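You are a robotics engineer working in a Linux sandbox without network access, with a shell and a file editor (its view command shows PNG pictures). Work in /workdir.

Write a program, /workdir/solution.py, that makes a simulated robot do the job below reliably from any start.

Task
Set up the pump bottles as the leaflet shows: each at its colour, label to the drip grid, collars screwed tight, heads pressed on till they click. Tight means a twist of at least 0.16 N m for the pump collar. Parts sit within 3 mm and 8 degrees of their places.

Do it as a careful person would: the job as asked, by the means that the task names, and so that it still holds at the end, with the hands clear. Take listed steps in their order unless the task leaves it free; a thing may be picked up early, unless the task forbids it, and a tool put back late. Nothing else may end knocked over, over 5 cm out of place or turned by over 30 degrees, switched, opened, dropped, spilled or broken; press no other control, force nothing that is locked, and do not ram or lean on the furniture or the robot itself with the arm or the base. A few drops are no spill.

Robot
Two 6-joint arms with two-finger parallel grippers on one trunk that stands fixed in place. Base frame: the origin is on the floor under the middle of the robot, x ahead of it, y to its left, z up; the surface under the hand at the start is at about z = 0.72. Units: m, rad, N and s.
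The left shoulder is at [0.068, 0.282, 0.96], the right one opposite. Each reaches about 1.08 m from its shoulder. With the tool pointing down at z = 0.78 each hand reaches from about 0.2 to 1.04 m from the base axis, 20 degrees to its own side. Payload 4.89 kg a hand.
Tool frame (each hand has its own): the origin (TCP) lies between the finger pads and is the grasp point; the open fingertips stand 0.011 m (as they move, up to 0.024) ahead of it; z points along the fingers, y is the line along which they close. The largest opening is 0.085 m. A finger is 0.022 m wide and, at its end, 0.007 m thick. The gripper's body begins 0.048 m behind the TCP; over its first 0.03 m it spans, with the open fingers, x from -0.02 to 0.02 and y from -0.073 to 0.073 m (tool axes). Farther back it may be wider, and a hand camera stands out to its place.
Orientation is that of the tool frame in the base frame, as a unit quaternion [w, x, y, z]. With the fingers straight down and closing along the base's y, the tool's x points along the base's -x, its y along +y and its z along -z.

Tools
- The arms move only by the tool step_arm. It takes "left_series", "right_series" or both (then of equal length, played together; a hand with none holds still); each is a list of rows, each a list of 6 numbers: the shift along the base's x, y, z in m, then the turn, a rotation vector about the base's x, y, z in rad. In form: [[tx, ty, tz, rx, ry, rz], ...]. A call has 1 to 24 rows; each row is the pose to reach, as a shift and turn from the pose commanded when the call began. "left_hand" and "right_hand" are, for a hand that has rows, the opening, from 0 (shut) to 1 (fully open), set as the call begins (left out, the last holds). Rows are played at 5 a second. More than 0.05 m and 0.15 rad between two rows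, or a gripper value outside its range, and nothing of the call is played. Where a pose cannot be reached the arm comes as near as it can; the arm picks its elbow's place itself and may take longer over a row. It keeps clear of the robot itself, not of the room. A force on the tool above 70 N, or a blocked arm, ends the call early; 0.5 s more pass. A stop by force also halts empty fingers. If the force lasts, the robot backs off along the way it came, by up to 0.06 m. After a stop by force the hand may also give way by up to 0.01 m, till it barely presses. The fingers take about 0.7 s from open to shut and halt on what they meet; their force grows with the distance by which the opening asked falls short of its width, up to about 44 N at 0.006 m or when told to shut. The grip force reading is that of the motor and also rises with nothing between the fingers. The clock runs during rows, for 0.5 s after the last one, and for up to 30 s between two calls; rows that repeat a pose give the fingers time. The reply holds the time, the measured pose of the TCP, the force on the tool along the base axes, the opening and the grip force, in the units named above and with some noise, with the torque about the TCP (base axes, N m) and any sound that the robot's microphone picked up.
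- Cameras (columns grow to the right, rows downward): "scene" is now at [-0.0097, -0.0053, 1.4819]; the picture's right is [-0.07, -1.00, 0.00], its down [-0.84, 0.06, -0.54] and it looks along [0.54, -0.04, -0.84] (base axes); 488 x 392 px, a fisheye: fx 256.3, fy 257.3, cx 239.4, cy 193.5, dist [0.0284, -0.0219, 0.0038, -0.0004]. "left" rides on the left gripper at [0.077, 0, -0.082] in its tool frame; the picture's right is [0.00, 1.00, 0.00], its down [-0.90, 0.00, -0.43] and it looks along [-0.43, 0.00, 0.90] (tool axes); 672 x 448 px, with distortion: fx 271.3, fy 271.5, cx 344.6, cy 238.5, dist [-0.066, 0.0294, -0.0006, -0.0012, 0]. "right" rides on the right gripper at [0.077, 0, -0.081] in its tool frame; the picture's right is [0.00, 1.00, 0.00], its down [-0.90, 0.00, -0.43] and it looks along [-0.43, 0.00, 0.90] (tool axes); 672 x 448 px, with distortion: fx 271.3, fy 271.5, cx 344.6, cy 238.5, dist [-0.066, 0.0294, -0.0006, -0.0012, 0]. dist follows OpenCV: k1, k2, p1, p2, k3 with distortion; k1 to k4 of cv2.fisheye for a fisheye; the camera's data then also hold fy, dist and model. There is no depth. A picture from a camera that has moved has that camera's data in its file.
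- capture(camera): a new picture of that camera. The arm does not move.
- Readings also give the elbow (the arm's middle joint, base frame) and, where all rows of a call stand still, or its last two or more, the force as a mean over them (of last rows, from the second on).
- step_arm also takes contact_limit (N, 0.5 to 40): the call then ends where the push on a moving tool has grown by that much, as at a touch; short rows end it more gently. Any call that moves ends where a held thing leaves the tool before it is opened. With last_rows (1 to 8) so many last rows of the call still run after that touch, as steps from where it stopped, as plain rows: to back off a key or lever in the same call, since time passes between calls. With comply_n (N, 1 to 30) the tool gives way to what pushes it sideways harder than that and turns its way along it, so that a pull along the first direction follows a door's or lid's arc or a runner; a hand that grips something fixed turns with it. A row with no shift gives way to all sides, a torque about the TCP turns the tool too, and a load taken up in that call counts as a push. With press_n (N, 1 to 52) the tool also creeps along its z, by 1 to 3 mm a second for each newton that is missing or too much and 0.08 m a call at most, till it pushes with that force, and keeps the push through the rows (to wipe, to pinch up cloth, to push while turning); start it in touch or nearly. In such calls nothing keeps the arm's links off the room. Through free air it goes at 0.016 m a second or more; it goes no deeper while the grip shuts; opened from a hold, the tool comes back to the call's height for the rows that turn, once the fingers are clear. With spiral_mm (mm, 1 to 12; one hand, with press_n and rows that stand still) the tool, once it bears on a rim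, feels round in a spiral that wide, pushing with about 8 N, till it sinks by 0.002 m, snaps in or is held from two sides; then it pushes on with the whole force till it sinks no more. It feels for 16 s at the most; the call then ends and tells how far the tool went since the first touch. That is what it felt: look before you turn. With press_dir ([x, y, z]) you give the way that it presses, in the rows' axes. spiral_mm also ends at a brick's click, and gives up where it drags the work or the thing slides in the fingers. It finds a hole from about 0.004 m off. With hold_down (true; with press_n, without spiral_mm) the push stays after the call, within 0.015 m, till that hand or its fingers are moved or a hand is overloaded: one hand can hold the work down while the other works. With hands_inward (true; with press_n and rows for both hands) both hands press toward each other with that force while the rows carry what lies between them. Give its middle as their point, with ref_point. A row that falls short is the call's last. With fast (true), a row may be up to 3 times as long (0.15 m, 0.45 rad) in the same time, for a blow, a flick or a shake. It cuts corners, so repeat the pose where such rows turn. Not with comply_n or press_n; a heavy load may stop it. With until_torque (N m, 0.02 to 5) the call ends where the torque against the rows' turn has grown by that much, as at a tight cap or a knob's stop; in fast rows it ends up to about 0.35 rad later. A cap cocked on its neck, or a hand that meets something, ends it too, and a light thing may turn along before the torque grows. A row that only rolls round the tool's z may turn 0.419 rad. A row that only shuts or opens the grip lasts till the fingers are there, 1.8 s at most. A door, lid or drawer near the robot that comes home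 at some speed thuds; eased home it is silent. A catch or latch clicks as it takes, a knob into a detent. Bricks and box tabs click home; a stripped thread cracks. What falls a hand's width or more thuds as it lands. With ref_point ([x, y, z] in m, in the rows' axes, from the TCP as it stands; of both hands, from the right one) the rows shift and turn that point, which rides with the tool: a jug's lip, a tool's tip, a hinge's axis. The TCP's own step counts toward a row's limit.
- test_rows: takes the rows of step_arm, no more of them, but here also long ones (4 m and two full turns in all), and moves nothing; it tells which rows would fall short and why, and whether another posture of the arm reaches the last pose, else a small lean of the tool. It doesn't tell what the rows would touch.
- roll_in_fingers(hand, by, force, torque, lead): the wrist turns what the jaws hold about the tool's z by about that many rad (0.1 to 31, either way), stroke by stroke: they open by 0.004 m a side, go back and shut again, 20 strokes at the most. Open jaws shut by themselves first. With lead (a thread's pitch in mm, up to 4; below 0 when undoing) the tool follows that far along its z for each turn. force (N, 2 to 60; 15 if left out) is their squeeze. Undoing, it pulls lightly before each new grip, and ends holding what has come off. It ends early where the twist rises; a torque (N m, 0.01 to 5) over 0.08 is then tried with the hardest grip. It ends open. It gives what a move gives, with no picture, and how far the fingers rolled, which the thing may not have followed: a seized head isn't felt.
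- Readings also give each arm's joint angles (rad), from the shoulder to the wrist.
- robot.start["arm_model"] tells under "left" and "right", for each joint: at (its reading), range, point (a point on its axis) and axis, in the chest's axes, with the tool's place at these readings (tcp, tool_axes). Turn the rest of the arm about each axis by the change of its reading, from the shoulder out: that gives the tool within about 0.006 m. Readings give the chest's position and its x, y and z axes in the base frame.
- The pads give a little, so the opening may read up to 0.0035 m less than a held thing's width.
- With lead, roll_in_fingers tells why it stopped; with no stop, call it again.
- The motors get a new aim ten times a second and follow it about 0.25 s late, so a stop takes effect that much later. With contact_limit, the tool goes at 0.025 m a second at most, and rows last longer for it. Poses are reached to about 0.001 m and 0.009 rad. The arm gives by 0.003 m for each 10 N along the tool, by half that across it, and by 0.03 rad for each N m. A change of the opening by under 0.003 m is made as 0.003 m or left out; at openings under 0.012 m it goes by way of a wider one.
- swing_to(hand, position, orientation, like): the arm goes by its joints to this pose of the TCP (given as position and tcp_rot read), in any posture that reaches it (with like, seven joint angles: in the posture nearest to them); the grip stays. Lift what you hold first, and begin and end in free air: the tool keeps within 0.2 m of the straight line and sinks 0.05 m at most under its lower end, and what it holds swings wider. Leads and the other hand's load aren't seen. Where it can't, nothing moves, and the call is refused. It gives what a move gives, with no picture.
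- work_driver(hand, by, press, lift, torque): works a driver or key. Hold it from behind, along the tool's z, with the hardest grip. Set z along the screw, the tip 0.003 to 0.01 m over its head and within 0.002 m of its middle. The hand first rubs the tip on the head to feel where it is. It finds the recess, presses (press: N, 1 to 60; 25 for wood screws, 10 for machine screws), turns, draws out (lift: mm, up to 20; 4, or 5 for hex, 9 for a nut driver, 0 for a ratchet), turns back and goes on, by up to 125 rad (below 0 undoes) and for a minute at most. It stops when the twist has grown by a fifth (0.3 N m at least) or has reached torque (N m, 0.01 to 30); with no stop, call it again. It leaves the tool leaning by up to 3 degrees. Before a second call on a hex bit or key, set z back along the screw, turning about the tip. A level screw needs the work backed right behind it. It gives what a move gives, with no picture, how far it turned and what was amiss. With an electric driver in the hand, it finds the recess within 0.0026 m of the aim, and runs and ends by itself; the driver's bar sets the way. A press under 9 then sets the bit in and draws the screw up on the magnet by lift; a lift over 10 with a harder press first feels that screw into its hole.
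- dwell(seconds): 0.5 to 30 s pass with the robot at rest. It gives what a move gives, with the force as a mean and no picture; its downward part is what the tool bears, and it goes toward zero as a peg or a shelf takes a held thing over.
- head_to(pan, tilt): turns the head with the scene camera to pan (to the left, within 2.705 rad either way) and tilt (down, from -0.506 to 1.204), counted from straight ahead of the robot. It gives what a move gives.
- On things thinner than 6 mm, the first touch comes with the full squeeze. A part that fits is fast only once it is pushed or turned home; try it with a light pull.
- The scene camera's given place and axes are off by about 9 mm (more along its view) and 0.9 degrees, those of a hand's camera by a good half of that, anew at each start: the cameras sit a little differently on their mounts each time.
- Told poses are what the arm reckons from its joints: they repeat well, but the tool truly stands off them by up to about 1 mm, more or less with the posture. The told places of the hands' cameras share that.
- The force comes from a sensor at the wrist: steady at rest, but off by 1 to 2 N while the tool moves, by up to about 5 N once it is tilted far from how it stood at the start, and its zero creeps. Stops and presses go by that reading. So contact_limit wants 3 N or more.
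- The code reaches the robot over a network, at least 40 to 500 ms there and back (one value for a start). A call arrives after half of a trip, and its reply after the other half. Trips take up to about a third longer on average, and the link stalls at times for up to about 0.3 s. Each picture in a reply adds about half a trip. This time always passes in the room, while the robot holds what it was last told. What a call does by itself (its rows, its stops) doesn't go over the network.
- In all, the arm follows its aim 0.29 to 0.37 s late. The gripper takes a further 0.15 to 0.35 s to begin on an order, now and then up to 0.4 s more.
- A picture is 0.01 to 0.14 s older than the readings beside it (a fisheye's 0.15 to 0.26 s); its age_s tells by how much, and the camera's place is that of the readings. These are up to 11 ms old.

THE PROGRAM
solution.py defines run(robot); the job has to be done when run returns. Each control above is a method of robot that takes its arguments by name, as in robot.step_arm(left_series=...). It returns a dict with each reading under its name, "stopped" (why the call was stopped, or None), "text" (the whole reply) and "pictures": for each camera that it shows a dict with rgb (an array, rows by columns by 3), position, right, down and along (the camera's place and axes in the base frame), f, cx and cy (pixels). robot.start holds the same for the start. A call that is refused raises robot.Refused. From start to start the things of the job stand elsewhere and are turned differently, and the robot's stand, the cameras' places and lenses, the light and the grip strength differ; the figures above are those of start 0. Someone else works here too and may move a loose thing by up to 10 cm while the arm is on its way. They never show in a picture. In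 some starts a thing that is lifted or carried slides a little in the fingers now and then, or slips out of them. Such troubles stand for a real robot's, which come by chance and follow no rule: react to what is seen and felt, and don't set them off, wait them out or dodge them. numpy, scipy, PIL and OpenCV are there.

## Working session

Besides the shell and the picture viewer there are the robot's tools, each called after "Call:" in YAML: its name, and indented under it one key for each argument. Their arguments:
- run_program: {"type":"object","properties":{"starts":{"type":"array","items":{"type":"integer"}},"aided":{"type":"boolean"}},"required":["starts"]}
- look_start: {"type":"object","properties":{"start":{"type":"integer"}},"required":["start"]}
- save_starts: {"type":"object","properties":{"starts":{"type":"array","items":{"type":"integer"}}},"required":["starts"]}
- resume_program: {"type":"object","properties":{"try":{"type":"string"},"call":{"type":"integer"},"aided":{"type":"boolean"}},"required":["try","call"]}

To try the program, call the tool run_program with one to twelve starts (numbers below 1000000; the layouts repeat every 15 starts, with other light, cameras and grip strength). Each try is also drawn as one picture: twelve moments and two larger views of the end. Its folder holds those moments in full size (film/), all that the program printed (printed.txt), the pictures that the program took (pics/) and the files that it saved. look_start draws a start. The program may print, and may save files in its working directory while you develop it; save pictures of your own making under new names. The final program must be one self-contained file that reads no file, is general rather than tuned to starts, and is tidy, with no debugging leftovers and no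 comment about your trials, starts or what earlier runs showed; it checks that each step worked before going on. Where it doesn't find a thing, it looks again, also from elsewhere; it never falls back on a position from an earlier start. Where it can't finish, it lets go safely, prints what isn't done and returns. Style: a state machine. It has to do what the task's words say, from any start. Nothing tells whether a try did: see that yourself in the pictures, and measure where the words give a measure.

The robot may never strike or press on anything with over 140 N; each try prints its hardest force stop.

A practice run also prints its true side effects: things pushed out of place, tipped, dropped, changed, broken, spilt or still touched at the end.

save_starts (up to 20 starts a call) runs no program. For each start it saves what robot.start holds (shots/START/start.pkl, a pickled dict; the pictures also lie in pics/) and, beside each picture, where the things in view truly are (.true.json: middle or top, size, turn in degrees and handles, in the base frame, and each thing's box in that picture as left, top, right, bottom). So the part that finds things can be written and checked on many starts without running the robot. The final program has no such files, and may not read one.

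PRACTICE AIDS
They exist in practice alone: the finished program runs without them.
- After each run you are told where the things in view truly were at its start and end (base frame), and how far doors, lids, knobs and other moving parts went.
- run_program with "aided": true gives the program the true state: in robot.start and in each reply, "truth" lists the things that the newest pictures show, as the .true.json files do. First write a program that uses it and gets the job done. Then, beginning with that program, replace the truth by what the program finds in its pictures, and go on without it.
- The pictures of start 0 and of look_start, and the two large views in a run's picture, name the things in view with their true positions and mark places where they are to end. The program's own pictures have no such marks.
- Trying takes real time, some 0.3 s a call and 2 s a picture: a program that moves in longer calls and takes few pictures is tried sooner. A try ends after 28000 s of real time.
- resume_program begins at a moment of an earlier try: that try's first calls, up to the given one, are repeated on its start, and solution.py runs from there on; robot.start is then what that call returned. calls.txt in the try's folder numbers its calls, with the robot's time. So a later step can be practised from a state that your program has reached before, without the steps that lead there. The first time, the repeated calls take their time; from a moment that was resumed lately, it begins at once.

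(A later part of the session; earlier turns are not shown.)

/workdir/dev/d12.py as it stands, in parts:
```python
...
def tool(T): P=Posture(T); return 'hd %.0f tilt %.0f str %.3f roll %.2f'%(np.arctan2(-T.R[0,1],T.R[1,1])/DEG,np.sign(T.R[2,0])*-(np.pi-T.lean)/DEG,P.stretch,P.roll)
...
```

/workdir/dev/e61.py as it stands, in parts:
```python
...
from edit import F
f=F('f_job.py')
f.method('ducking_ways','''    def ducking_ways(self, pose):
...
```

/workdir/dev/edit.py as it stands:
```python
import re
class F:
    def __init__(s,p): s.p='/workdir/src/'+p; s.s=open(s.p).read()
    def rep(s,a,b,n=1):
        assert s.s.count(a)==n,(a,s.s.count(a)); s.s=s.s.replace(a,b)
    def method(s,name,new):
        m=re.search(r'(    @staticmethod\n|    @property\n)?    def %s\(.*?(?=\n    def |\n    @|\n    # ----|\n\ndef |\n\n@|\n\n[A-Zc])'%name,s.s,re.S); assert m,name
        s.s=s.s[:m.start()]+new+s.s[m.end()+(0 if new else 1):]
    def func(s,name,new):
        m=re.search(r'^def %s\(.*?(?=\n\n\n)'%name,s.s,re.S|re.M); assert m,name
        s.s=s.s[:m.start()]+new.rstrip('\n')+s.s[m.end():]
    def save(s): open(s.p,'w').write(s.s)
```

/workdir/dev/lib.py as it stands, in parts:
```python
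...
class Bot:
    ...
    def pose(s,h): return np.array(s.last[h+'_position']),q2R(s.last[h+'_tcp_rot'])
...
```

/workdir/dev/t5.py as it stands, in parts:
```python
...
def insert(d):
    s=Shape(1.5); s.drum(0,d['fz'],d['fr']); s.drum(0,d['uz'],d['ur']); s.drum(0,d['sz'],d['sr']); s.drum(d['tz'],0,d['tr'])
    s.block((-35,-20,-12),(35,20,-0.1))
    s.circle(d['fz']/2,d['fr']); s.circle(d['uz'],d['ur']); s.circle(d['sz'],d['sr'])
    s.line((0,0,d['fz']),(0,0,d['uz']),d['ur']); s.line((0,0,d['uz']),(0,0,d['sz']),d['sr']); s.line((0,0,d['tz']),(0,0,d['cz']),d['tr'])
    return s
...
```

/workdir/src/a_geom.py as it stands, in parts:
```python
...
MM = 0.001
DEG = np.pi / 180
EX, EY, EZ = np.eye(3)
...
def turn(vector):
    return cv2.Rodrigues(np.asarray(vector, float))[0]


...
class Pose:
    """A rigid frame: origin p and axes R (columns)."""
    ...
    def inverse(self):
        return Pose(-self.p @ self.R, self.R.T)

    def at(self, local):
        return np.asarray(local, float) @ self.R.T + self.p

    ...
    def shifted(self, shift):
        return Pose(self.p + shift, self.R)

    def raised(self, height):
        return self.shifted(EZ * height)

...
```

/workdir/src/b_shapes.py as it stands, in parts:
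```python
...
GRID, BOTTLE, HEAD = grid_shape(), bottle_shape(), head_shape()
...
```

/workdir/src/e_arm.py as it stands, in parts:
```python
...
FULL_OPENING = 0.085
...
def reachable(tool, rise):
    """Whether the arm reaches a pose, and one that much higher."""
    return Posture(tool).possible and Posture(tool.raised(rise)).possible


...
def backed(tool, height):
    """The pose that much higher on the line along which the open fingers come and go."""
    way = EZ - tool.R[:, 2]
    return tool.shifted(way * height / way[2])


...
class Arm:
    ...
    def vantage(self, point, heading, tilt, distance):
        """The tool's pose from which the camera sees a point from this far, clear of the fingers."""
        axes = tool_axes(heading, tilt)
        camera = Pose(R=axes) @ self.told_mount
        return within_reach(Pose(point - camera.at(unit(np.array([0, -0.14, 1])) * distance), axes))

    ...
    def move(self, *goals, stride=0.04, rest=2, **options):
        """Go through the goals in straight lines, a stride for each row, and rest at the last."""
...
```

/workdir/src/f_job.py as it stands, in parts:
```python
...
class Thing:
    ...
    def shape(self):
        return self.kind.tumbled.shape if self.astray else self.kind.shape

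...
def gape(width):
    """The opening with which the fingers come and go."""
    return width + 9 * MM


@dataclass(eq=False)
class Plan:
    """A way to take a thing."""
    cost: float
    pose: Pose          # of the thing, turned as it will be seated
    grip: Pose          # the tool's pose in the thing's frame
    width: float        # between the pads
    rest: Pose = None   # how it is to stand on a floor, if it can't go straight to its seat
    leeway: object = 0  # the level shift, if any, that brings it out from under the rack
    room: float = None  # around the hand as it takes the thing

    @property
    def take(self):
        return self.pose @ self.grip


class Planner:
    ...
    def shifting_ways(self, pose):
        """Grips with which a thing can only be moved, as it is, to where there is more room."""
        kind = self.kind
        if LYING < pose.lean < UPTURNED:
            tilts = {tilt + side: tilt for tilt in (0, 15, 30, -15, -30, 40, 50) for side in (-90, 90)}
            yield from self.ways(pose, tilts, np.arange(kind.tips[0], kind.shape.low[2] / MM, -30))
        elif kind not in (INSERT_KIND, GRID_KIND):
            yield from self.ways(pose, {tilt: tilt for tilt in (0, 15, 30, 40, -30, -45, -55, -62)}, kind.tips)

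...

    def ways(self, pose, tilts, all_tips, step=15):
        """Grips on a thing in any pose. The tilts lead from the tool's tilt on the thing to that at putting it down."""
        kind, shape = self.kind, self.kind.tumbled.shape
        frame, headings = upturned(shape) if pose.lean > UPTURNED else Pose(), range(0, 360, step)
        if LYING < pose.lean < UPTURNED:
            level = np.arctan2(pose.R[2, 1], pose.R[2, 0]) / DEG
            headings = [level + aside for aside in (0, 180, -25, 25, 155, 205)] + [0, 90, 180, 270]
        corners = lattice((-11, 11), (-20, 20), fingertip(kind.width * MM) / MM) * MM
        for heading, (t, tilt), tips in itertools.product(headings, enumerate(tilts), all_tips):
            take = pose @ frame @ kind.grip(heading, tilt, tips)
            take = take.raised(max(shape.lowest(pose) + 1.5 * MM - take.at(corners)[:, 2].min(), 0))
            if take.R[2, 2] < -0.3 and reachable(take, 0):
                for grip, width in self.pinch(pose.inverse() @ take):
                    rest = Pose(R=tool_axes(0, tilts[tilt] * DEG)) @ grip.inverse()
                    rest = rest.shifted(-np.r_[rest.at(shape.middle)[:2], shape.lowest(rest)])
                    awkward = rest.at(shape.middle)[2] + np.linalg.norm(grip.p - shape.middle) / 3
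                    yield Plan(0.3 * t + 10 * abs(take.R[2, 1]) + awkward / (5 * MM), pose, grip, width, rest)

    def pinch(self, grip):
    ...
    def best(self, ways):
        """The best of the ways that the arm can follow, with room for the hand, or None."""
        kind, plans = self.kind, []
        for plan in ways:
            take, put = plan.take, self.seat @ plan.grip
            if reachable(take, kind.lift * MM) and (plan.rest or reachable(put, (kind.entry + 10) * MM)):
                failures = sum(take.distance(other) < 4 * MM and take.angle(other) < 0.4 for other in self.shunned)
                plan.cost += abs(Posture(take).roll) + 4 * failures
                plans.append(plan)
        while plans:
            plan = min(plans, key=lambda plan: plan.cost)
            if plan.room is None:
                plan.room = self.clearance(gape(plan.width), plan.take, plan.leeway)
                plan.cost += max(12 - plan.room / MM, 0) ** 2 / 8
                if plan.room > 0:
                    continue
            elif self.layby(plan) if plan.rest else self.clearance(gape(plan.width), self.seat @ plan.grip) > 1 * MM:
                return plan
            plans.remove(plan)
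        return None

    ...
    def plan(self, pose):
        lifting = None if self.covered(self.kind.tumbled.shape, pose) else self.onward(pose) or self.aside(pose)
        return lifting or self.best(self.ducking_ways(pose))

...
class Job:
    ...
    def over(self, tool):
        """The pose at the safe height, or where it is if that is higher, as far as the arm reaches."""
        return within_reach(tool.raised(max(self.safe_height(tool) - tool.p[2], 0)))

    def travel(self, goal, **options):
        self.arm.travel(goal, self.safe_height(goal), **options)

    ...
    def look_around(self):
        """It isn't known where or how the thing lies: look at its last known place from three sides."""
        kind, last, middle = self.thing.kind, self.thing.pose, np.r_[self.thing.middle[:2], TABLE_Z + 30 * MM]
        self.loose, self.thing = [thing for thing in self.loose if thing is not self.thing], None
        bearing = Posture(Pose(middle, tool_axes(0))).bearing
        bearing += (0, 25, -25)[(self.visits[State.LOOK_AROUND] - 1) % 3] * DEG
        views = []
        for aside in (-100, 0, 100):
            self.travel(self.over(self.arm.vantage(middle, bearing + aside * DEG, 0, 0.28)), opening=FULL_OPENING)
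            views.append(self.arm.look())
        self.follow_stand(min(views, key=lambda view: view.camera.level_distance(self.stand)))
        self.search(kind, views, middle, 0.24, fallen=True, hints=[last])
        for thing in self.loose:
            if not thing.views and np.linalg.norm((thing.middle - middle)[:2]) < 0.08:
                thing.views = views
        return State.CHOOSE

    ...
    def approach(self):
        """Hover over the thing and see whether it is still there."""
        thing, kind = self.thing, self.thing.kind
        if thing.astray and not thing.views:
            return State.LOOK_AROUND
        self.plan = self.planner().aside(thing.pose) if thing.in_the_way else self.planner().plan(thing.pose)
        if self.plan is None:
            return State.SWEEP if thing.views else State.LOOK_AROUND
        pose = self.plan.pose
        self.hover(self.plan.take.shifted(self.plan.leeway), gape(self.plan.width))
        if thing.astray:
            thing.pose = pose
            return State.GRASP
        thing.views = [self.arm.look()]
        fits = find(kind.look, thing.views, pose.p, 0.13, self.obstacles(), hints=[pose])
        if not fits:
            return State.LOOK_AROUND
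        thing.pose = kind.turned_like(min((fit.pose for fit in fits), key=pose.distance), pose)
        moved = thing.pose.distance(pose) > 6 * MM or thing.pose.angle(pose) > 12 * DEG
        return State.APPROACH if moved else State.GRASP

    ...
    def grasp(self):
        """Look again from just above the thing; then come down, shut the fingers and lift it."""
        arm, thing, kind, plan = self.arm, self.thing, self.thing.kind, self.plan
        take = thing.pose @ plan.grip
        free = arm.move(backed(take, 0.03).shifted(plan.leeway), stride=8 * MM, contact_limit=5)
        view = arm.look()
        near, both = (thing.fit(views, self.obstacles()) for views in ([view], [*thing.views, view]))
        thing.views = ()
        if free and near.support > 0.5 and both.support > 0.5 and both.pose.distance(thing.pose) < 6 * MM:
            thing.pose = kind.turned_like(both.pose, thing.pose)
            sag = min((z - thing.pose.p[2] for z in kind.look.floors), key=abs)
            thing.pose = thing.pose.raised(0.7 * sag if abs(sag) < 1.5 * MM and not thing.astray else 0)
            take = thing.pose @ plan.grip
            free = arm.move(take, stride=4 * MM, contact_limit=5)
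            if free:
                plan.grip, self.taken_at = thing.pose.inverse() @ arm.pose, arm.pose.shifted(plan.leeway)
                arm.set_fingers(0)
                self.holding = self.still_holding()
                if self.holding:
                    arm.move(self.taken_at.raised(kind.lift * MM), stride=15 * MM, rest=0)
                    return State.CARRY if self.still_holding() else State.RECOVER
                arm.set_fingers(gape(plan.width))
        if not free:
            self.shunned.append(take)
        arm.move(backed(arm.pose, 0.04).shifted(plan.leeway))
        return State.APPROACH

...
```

```bash
cd /workdir && cp -r src backup/src_058 && cat > dev/e62.py <<'E'
import sys; sys.path.insert(0,'dev')
from edit import F
f=F('f_job.py')
f.rep('''    return width + 9 * MM

''','''    return width + 9 * MM


def swivelled(tool, angle):
    """The tool's pose, turned about the vertical between its pads."""
    pads = tool.at(EZ * 15 * MM)
    return Pose(pads, turn(EZ * angle)) @ tool.shifted(-pads)

''')
f.rep('''    room: float = None  # around the hand as it takes the thing

    @property
    def take(self):
        return self.pose @ self.grip
''','''    swivel: float = 0   # how far the thing swings round as the fingers shut on it
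    room: float = None  # around the hand as it takes the thing

    @property
    def take(self):
        return swivelled(self.pose @ self.grip, self.swivel)

    @property
    def gape(self):
        return gape(self.width + 35 * MM * abs(self.swivel))
''')
f.rep('''            tilts = {tilt + side: tilt for tilt in (0, 15, 30, -15, -30, 40, 50) for side in (-90, 90)}
            yield from self.ways(pose, tilts, np.arange(kind.tips[0], kind.shape.low[2] / MM, -30))
''','''            tilts = {tilt + side: tilt for tilt in (0, 15, 30, -15, -30, 39, 46) for side in (-90, 90)}
            for swivel in (0, 0.25, -0.25, 0.5, -0.5) if kind.shape is BOTTLE else (0,):
                yield from self.ways(pose, tilts, np.arange(kind.tips[0], kind.shape.low[2] / MM, -33), swivel=swivel)
''')
f.rep('def ways(self, pose, tilts, all_tips, step=15):','def ways(self, pose, tilts, all_tips, step=15, swivel=0):')
f.rep('and reachable(take, 0):','and reachable(swivelled(take, swivel), 0):')
f.rep('''                    yield Plan(0.3 * t + 10 * abs(take.R[2, 1]) + awkward / (5 * MM), pose, grip, width, rest)
''','''                    cost = 0.3 * t + 10 * abs(take.R[2, 1]) + awkward / (5 * MM) + 30 * abs(swivel)
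                    yield Plan(cost, pose, grip, width, rest, swivel=swivel)
''')
f.rep('gape(plan.width)','plan.gape',5)
f.rep('gape(self.plan.width)','self.plan.gape',4)
f.rep('''        take = thing.pose @ plan.grip
        free = arm.move(backed(take, 0.03).shifted(plan.leeway)''','''        plan.pose = thing.pose
        free = arm.move(backed(plan.take, 0.03).shifted(plan.leeway)''')
f.rep('''            thing.pose = thing.pose.raised(0.7 * sag if abs(sag) < 1.5 * MM and not thing.astray else 0)
            take = thing.pose @ plan.grip
            free = arm.move(take, stride=4 * MM, contact_limit=5)
            if free:
                plan.grip, self.taken_at = thing.pose.inverse() @ arm.pose, arm.pose.shifted(plan.leeway)
''','''            plan.pose = thing.pose = thing.pose.raised(0.7 * sag if abs(sag) < 1.5 * MM and not thing.astray else 0)
            free = arm.move(plan.take, stride=4 * MM, contact_limit=5)
            if free:
                plan.grip = thing.pose.inverse() @ swivelled(arm.pose, -plan.swivel)
                self.taken_at = arm.pose.shifted(plan.leeway)
''')
f.rep('            self.shunned.append(take)\n','            self.shunned.append(plan.take)\n')
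f.rep('''        for aside in (-100, 0, 100):
            self.travel(self.over(self.arm.vantage(middle, bearing + aside * DEG, 0, 0.28)), opening=FULL_OPENING)
''','''        for aside, tilt in np.array([(-100, 0), (0, 20), (100, 0)]) * DEG:
            self.travel(self.over(self.arm.vantage(middle, bearing + aside, tilt, 0.28)), opening=FULL_OPENING)
''')
f.save()
E
python3 dev/e62.py; export OMP_NUM_THREADS=1; (python3 dev/x9.py 0 1 2 3 4 5 6 7 > /tmp/a.txt & python3 dev/x9.py 8 9 10 11 12 13 14 > /tmp/b.txt; wait); cat /tmp/a.txt /tmp/b.txt
```

```text
0 966/-36:ok(2s) 957/40:ok(2s) 1008/-31:swivel(1s) 994/54:swivel(1s) 1045/-38:none(0s) 1029/59:none(0s)
1 908/-35:ok(2s) 895/52:ok(3s) 949/-35:ok(1s) 940/41:ok(2s) 981/-55:ok(1s) 981/50:swivel(3s)
2 965/-46:ok(2s) 956/53:swivel(2s) 1012/-45:swivel(1s) 1004/46:swivel(1s) 1056/-58:none(0s) 1055/42:none(0s)
3 993/-44:swivel(1s) 979/56:swivel(1s) 1034/-42:swivel(1s) 1029/48:none(1s) 1083/-47:none(0s) 1083/39:none(0s)
4 879/-50:ok(2s) 866/57:ok(5s) 917/-31:ok(3s) 912/46:ok(2s) 965/-41:ok(1s) 959/44:ok(1s)
5 898/-52:ok(3s) 898/30:swivel(4s) 943/-55:ok(1s) 945/33:swivel(2s) 985/-53:ok(1s) 988/43:ok(1s)
6 912/-49:ok(2s) 901/42:ok(3s) 957/-45:swivel(1s) 943/53:ok(2s) 1000/-42:swivel(4s) 997/43:swivel(1s)
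7 976/-48:swivel(2s) 964/49:swivel(2s) 1012/-55:swivel(1s) 1003/54:swivel(1s) 1053/-58:none(0s) 1046/56:none(0s)
Counter({'ok': 21, 'swivel': 18, 'none': 9})
8 939/-36:ok(2s) 928/40:ok(2s) 979/-31:swivel(1s) 962/54:ok(2s) 1014/-38:swivel(3s) 996/59:swivel(1s)
9 971/-39:swivel(3s) 961/48:ok(2s) 1017/-39:none(1s) 1010/37:swivel(1s) 1052/-59:none(1s) 1054/46:none(0s)
10 866/-43:ok(3s) 859/56:swivel(5s) 915/-42:ok(1s) 908/49:ok(3s) 960/-55:ok(1s) 961/45:ok(1s)
11 1014/-34:none(1s) 989/66:swivel(1s) 1038/-32:swivel(1s) 1024/58:none(0s) 1074/-37:none(0s) 1065/49:none(0s)
12 947/-57:ok(1s) 933/50:ok(3s) 984/-38:swivel(2s) 978/39:ok(1s) 1031/-48:none(0s) 1023/37:swivel(1s)
13 902/-47:ok(3s) 902/35:swivel(3s) 946/-50:ok(1s) 947/38:ok(2s) 987/-48:ok(1s) 990/48:ok(1s)
14 914/-49:ok(1s) 905/42:ok(3s) 961/-45:swivel(1s) 950/53:swivel(2s) 1009/-42:swivel(3s) 1008/43:swivel(3s)
Counter({'ok': 19, 'swivel': 15, 'none': 8})
```

```bash
cd /workdir && ls && wc -l src/*.py dev/*.py && cat build.sh dev/mkx.sh && cat dev/x1.py | head -80
```

```text
__pycache__
backup
build.sh
dev
pics
runs
shots
solution.py
src
start0
   276 src/a_geom.py
   157 src/b_shapes.py
   179 src/c_view.py
   336 src/d_search.py
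   172 src/e_arm.py
   978 src/f_job.py
    48 dev/base.py
     9 dev/crops.py
    11 dev/d1.py
    19 dev/d10.py
    15 dev/d11.py
    21 dev/d12.py
    18 dev/d13.py
     9 dev/d2.py
     9 dev/d20.py
    34 dev/d21.py
    22 dev/d22.py
     7 dev/d23.py
    15 dev/d24.py
    13 dev/d25.py
     9 dev/d26.py
    10 dev/d27.py
    10 dev/d28.py
    20 dev/d3.py
    17 dev/d30.py
    14 dev/d31.py
    28 dev/d32.py
    21 dev/d33.py
     6 dev/d4.py
    11 dev/d5.py
    27 dev/d6.py
    15 dev/d7.py
    20 dev/d8.py
    14 dev/d9.py
    67 dev/dims.py
    21 dev/dragh.py
    32 dev/drop0.py
    27 dev/drop1.py
   130 dev/e30.py
   120 dev/e31.py
   112 dev/e32.py
    14 dev/e40.py
    12 dev/e41.py
    15 dev/e42.py
    14 dev/e43.py
    10 dev/e43h.py
    58 dev/e44.py
    24 dev/e45.py
     7 dev/e46.py
    67 dev/e47.py
    38 dev/e48.py
    49 dev/e49.py
    83 dev/e50.py
     7 dev/e51.py
   169 dev/e52.py
    47 dev/e60.py
    15 dev/e61.py
    65 dev/e62.py
    12 dev/edit.py
   114 dev/exp1.py
    28 dev/exp2.py
    45 dev/exp3.py
    24 dev/exp4.py
    13 dev/gridfit.py
    19 dev/gridfit2.py
    24 dev/gridfit3.py
    18 dev/gridfit4.py
    14 dev/gridfit5.py
    23 dev/kin.py
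    36 dev/lib.py
    17 dev/mkresume.py
    18 dev/mont.py
     9 dev/pics.py
    12 dev/r34.py
     7 dev/r34b.py
     6 dev/r35.py
    12 dev/rec.py
    16 dev/seats.py
    10 dev/summ.py
     6 dev/t1.py
     7 dev/t10.py
    27 dev/t11.py
    17 dev/t12.py
    12 dev/t13.py
     6 dev/t14.py
     7 dev/t15.py
     8 dev/t16.py
    17 dev/t17.py
     8 dev/t18.py
    12 dev/t19.py
    26 dev/t2.py
    34 dev/t20.py
    15 dev/t21.py
    16 dev/t22.py
    34 dev/t23.py
    13 dev/t3.py
    23 dev/t4.py
    56 dev/t5.py
    18 dev/t6.py
    10 dev/t7.py
     9 dev/t8.py
    10 dev/t9.py
    16 dev/touch.py
    70 dev/trace.py
    15 dev/twist.py
    22 dev/util.py
    24 dev/x1.py
    32 dev/x2.py
    14 dev/x3.py
    20 dev/x4.py
     8 dev/x5.py
    13 dev/x6.py
     4 dev/x7.py
    28 dev/x8.py
    22 dev/x9.py
    10 dev/y1.py
    13 dev/y2.py
  4952 total
#!/bin/sh
cd /workdir; cat src/a_geom.py src/b_shapes.py src/c_view.py src/d_search.py src/e_arm.py src/f_job.py > solution.py
[ "$1" = final ] || cat dev/trace.py >> solution.py
python3 -m py_compile solution.py && wc -l solution.py
#!/bin/sh
# mkx.sh FILE: solution.py = library + experiment
cat /workdir/src/[a-f]_*.py "$1" > /workdir/solution.py
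exec(open('/workdir/dev/base.py').read()); exec(open('/workdir/src/f_job.py').read())
def pics(run): return sorted(glob.glob(f'/workdir/runs/{run}/pics/*left.png'),key=lambda p:int(os.path.basename(p).split('_')[0]))[1:]
def boot(run,x,y,yaw):
    V=[mkview(p) for p in pics(run)[:10]]
    fit=calibrate_mount(V,Pose.upright(x,y,TABLE_Z,yaw*DEG)); return V,fit
class FakeArm:
    def __init__(s,files,mount): s.files,s.mount=list(files),mount; s.pose=Pose()
    def look(s):
        v=mkview(s.files.pop(0),s.mount); s.pose=v.screens[0][1]; s.last=v; return v
def mkjob(files,mount,stand,ndone):
    j=Job.__new__(Job); j.arm=FakeArm(files,mount); j.visits=Counter(); j.stand=stand; j.furniture=[]; j.holes=[]; j.loose=[]; j.steps=leaflet_steps(COLOURS)
    for t in j.steps[:ndone]: t.done=True
    j.step=j.steps[min(ndone,12)]; j.thing=None; j.plan=None; j.holding=False; j.shunned=[]
    j.travel=lambda *a,**k:None; j.over=lambda t:t
    return j
if __name__=='__main__':
    V,fit=boot('052_start106',0.684,0.075,-117); m=V[0].mount
    print(fmt(fit.pose),fit.support,m.p*1e3,turn_of(m.R)/DEG)
    ims=[]
    for n in (176,178,180):
        f=f'/workdir/runs/052_start106/pics/{n}_left.png'
        j=mkjob([f]*3,m,fit.pose,6); seat,ft=j.examine(j.step); print(fmt(j.stand),fmt(seat),fmt(ft.pose),ft.count,ft.support)
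        ims.append(draw(j.arm.last,[(INSERT,ft.pose,[(s,p.raised(-1.2*MM)) for s,p in j.obstacles()])],6,'auto'))
    cv2.imwrite('/workdir/dev/m3.png',tile(ims,3)[...,::-1])
```

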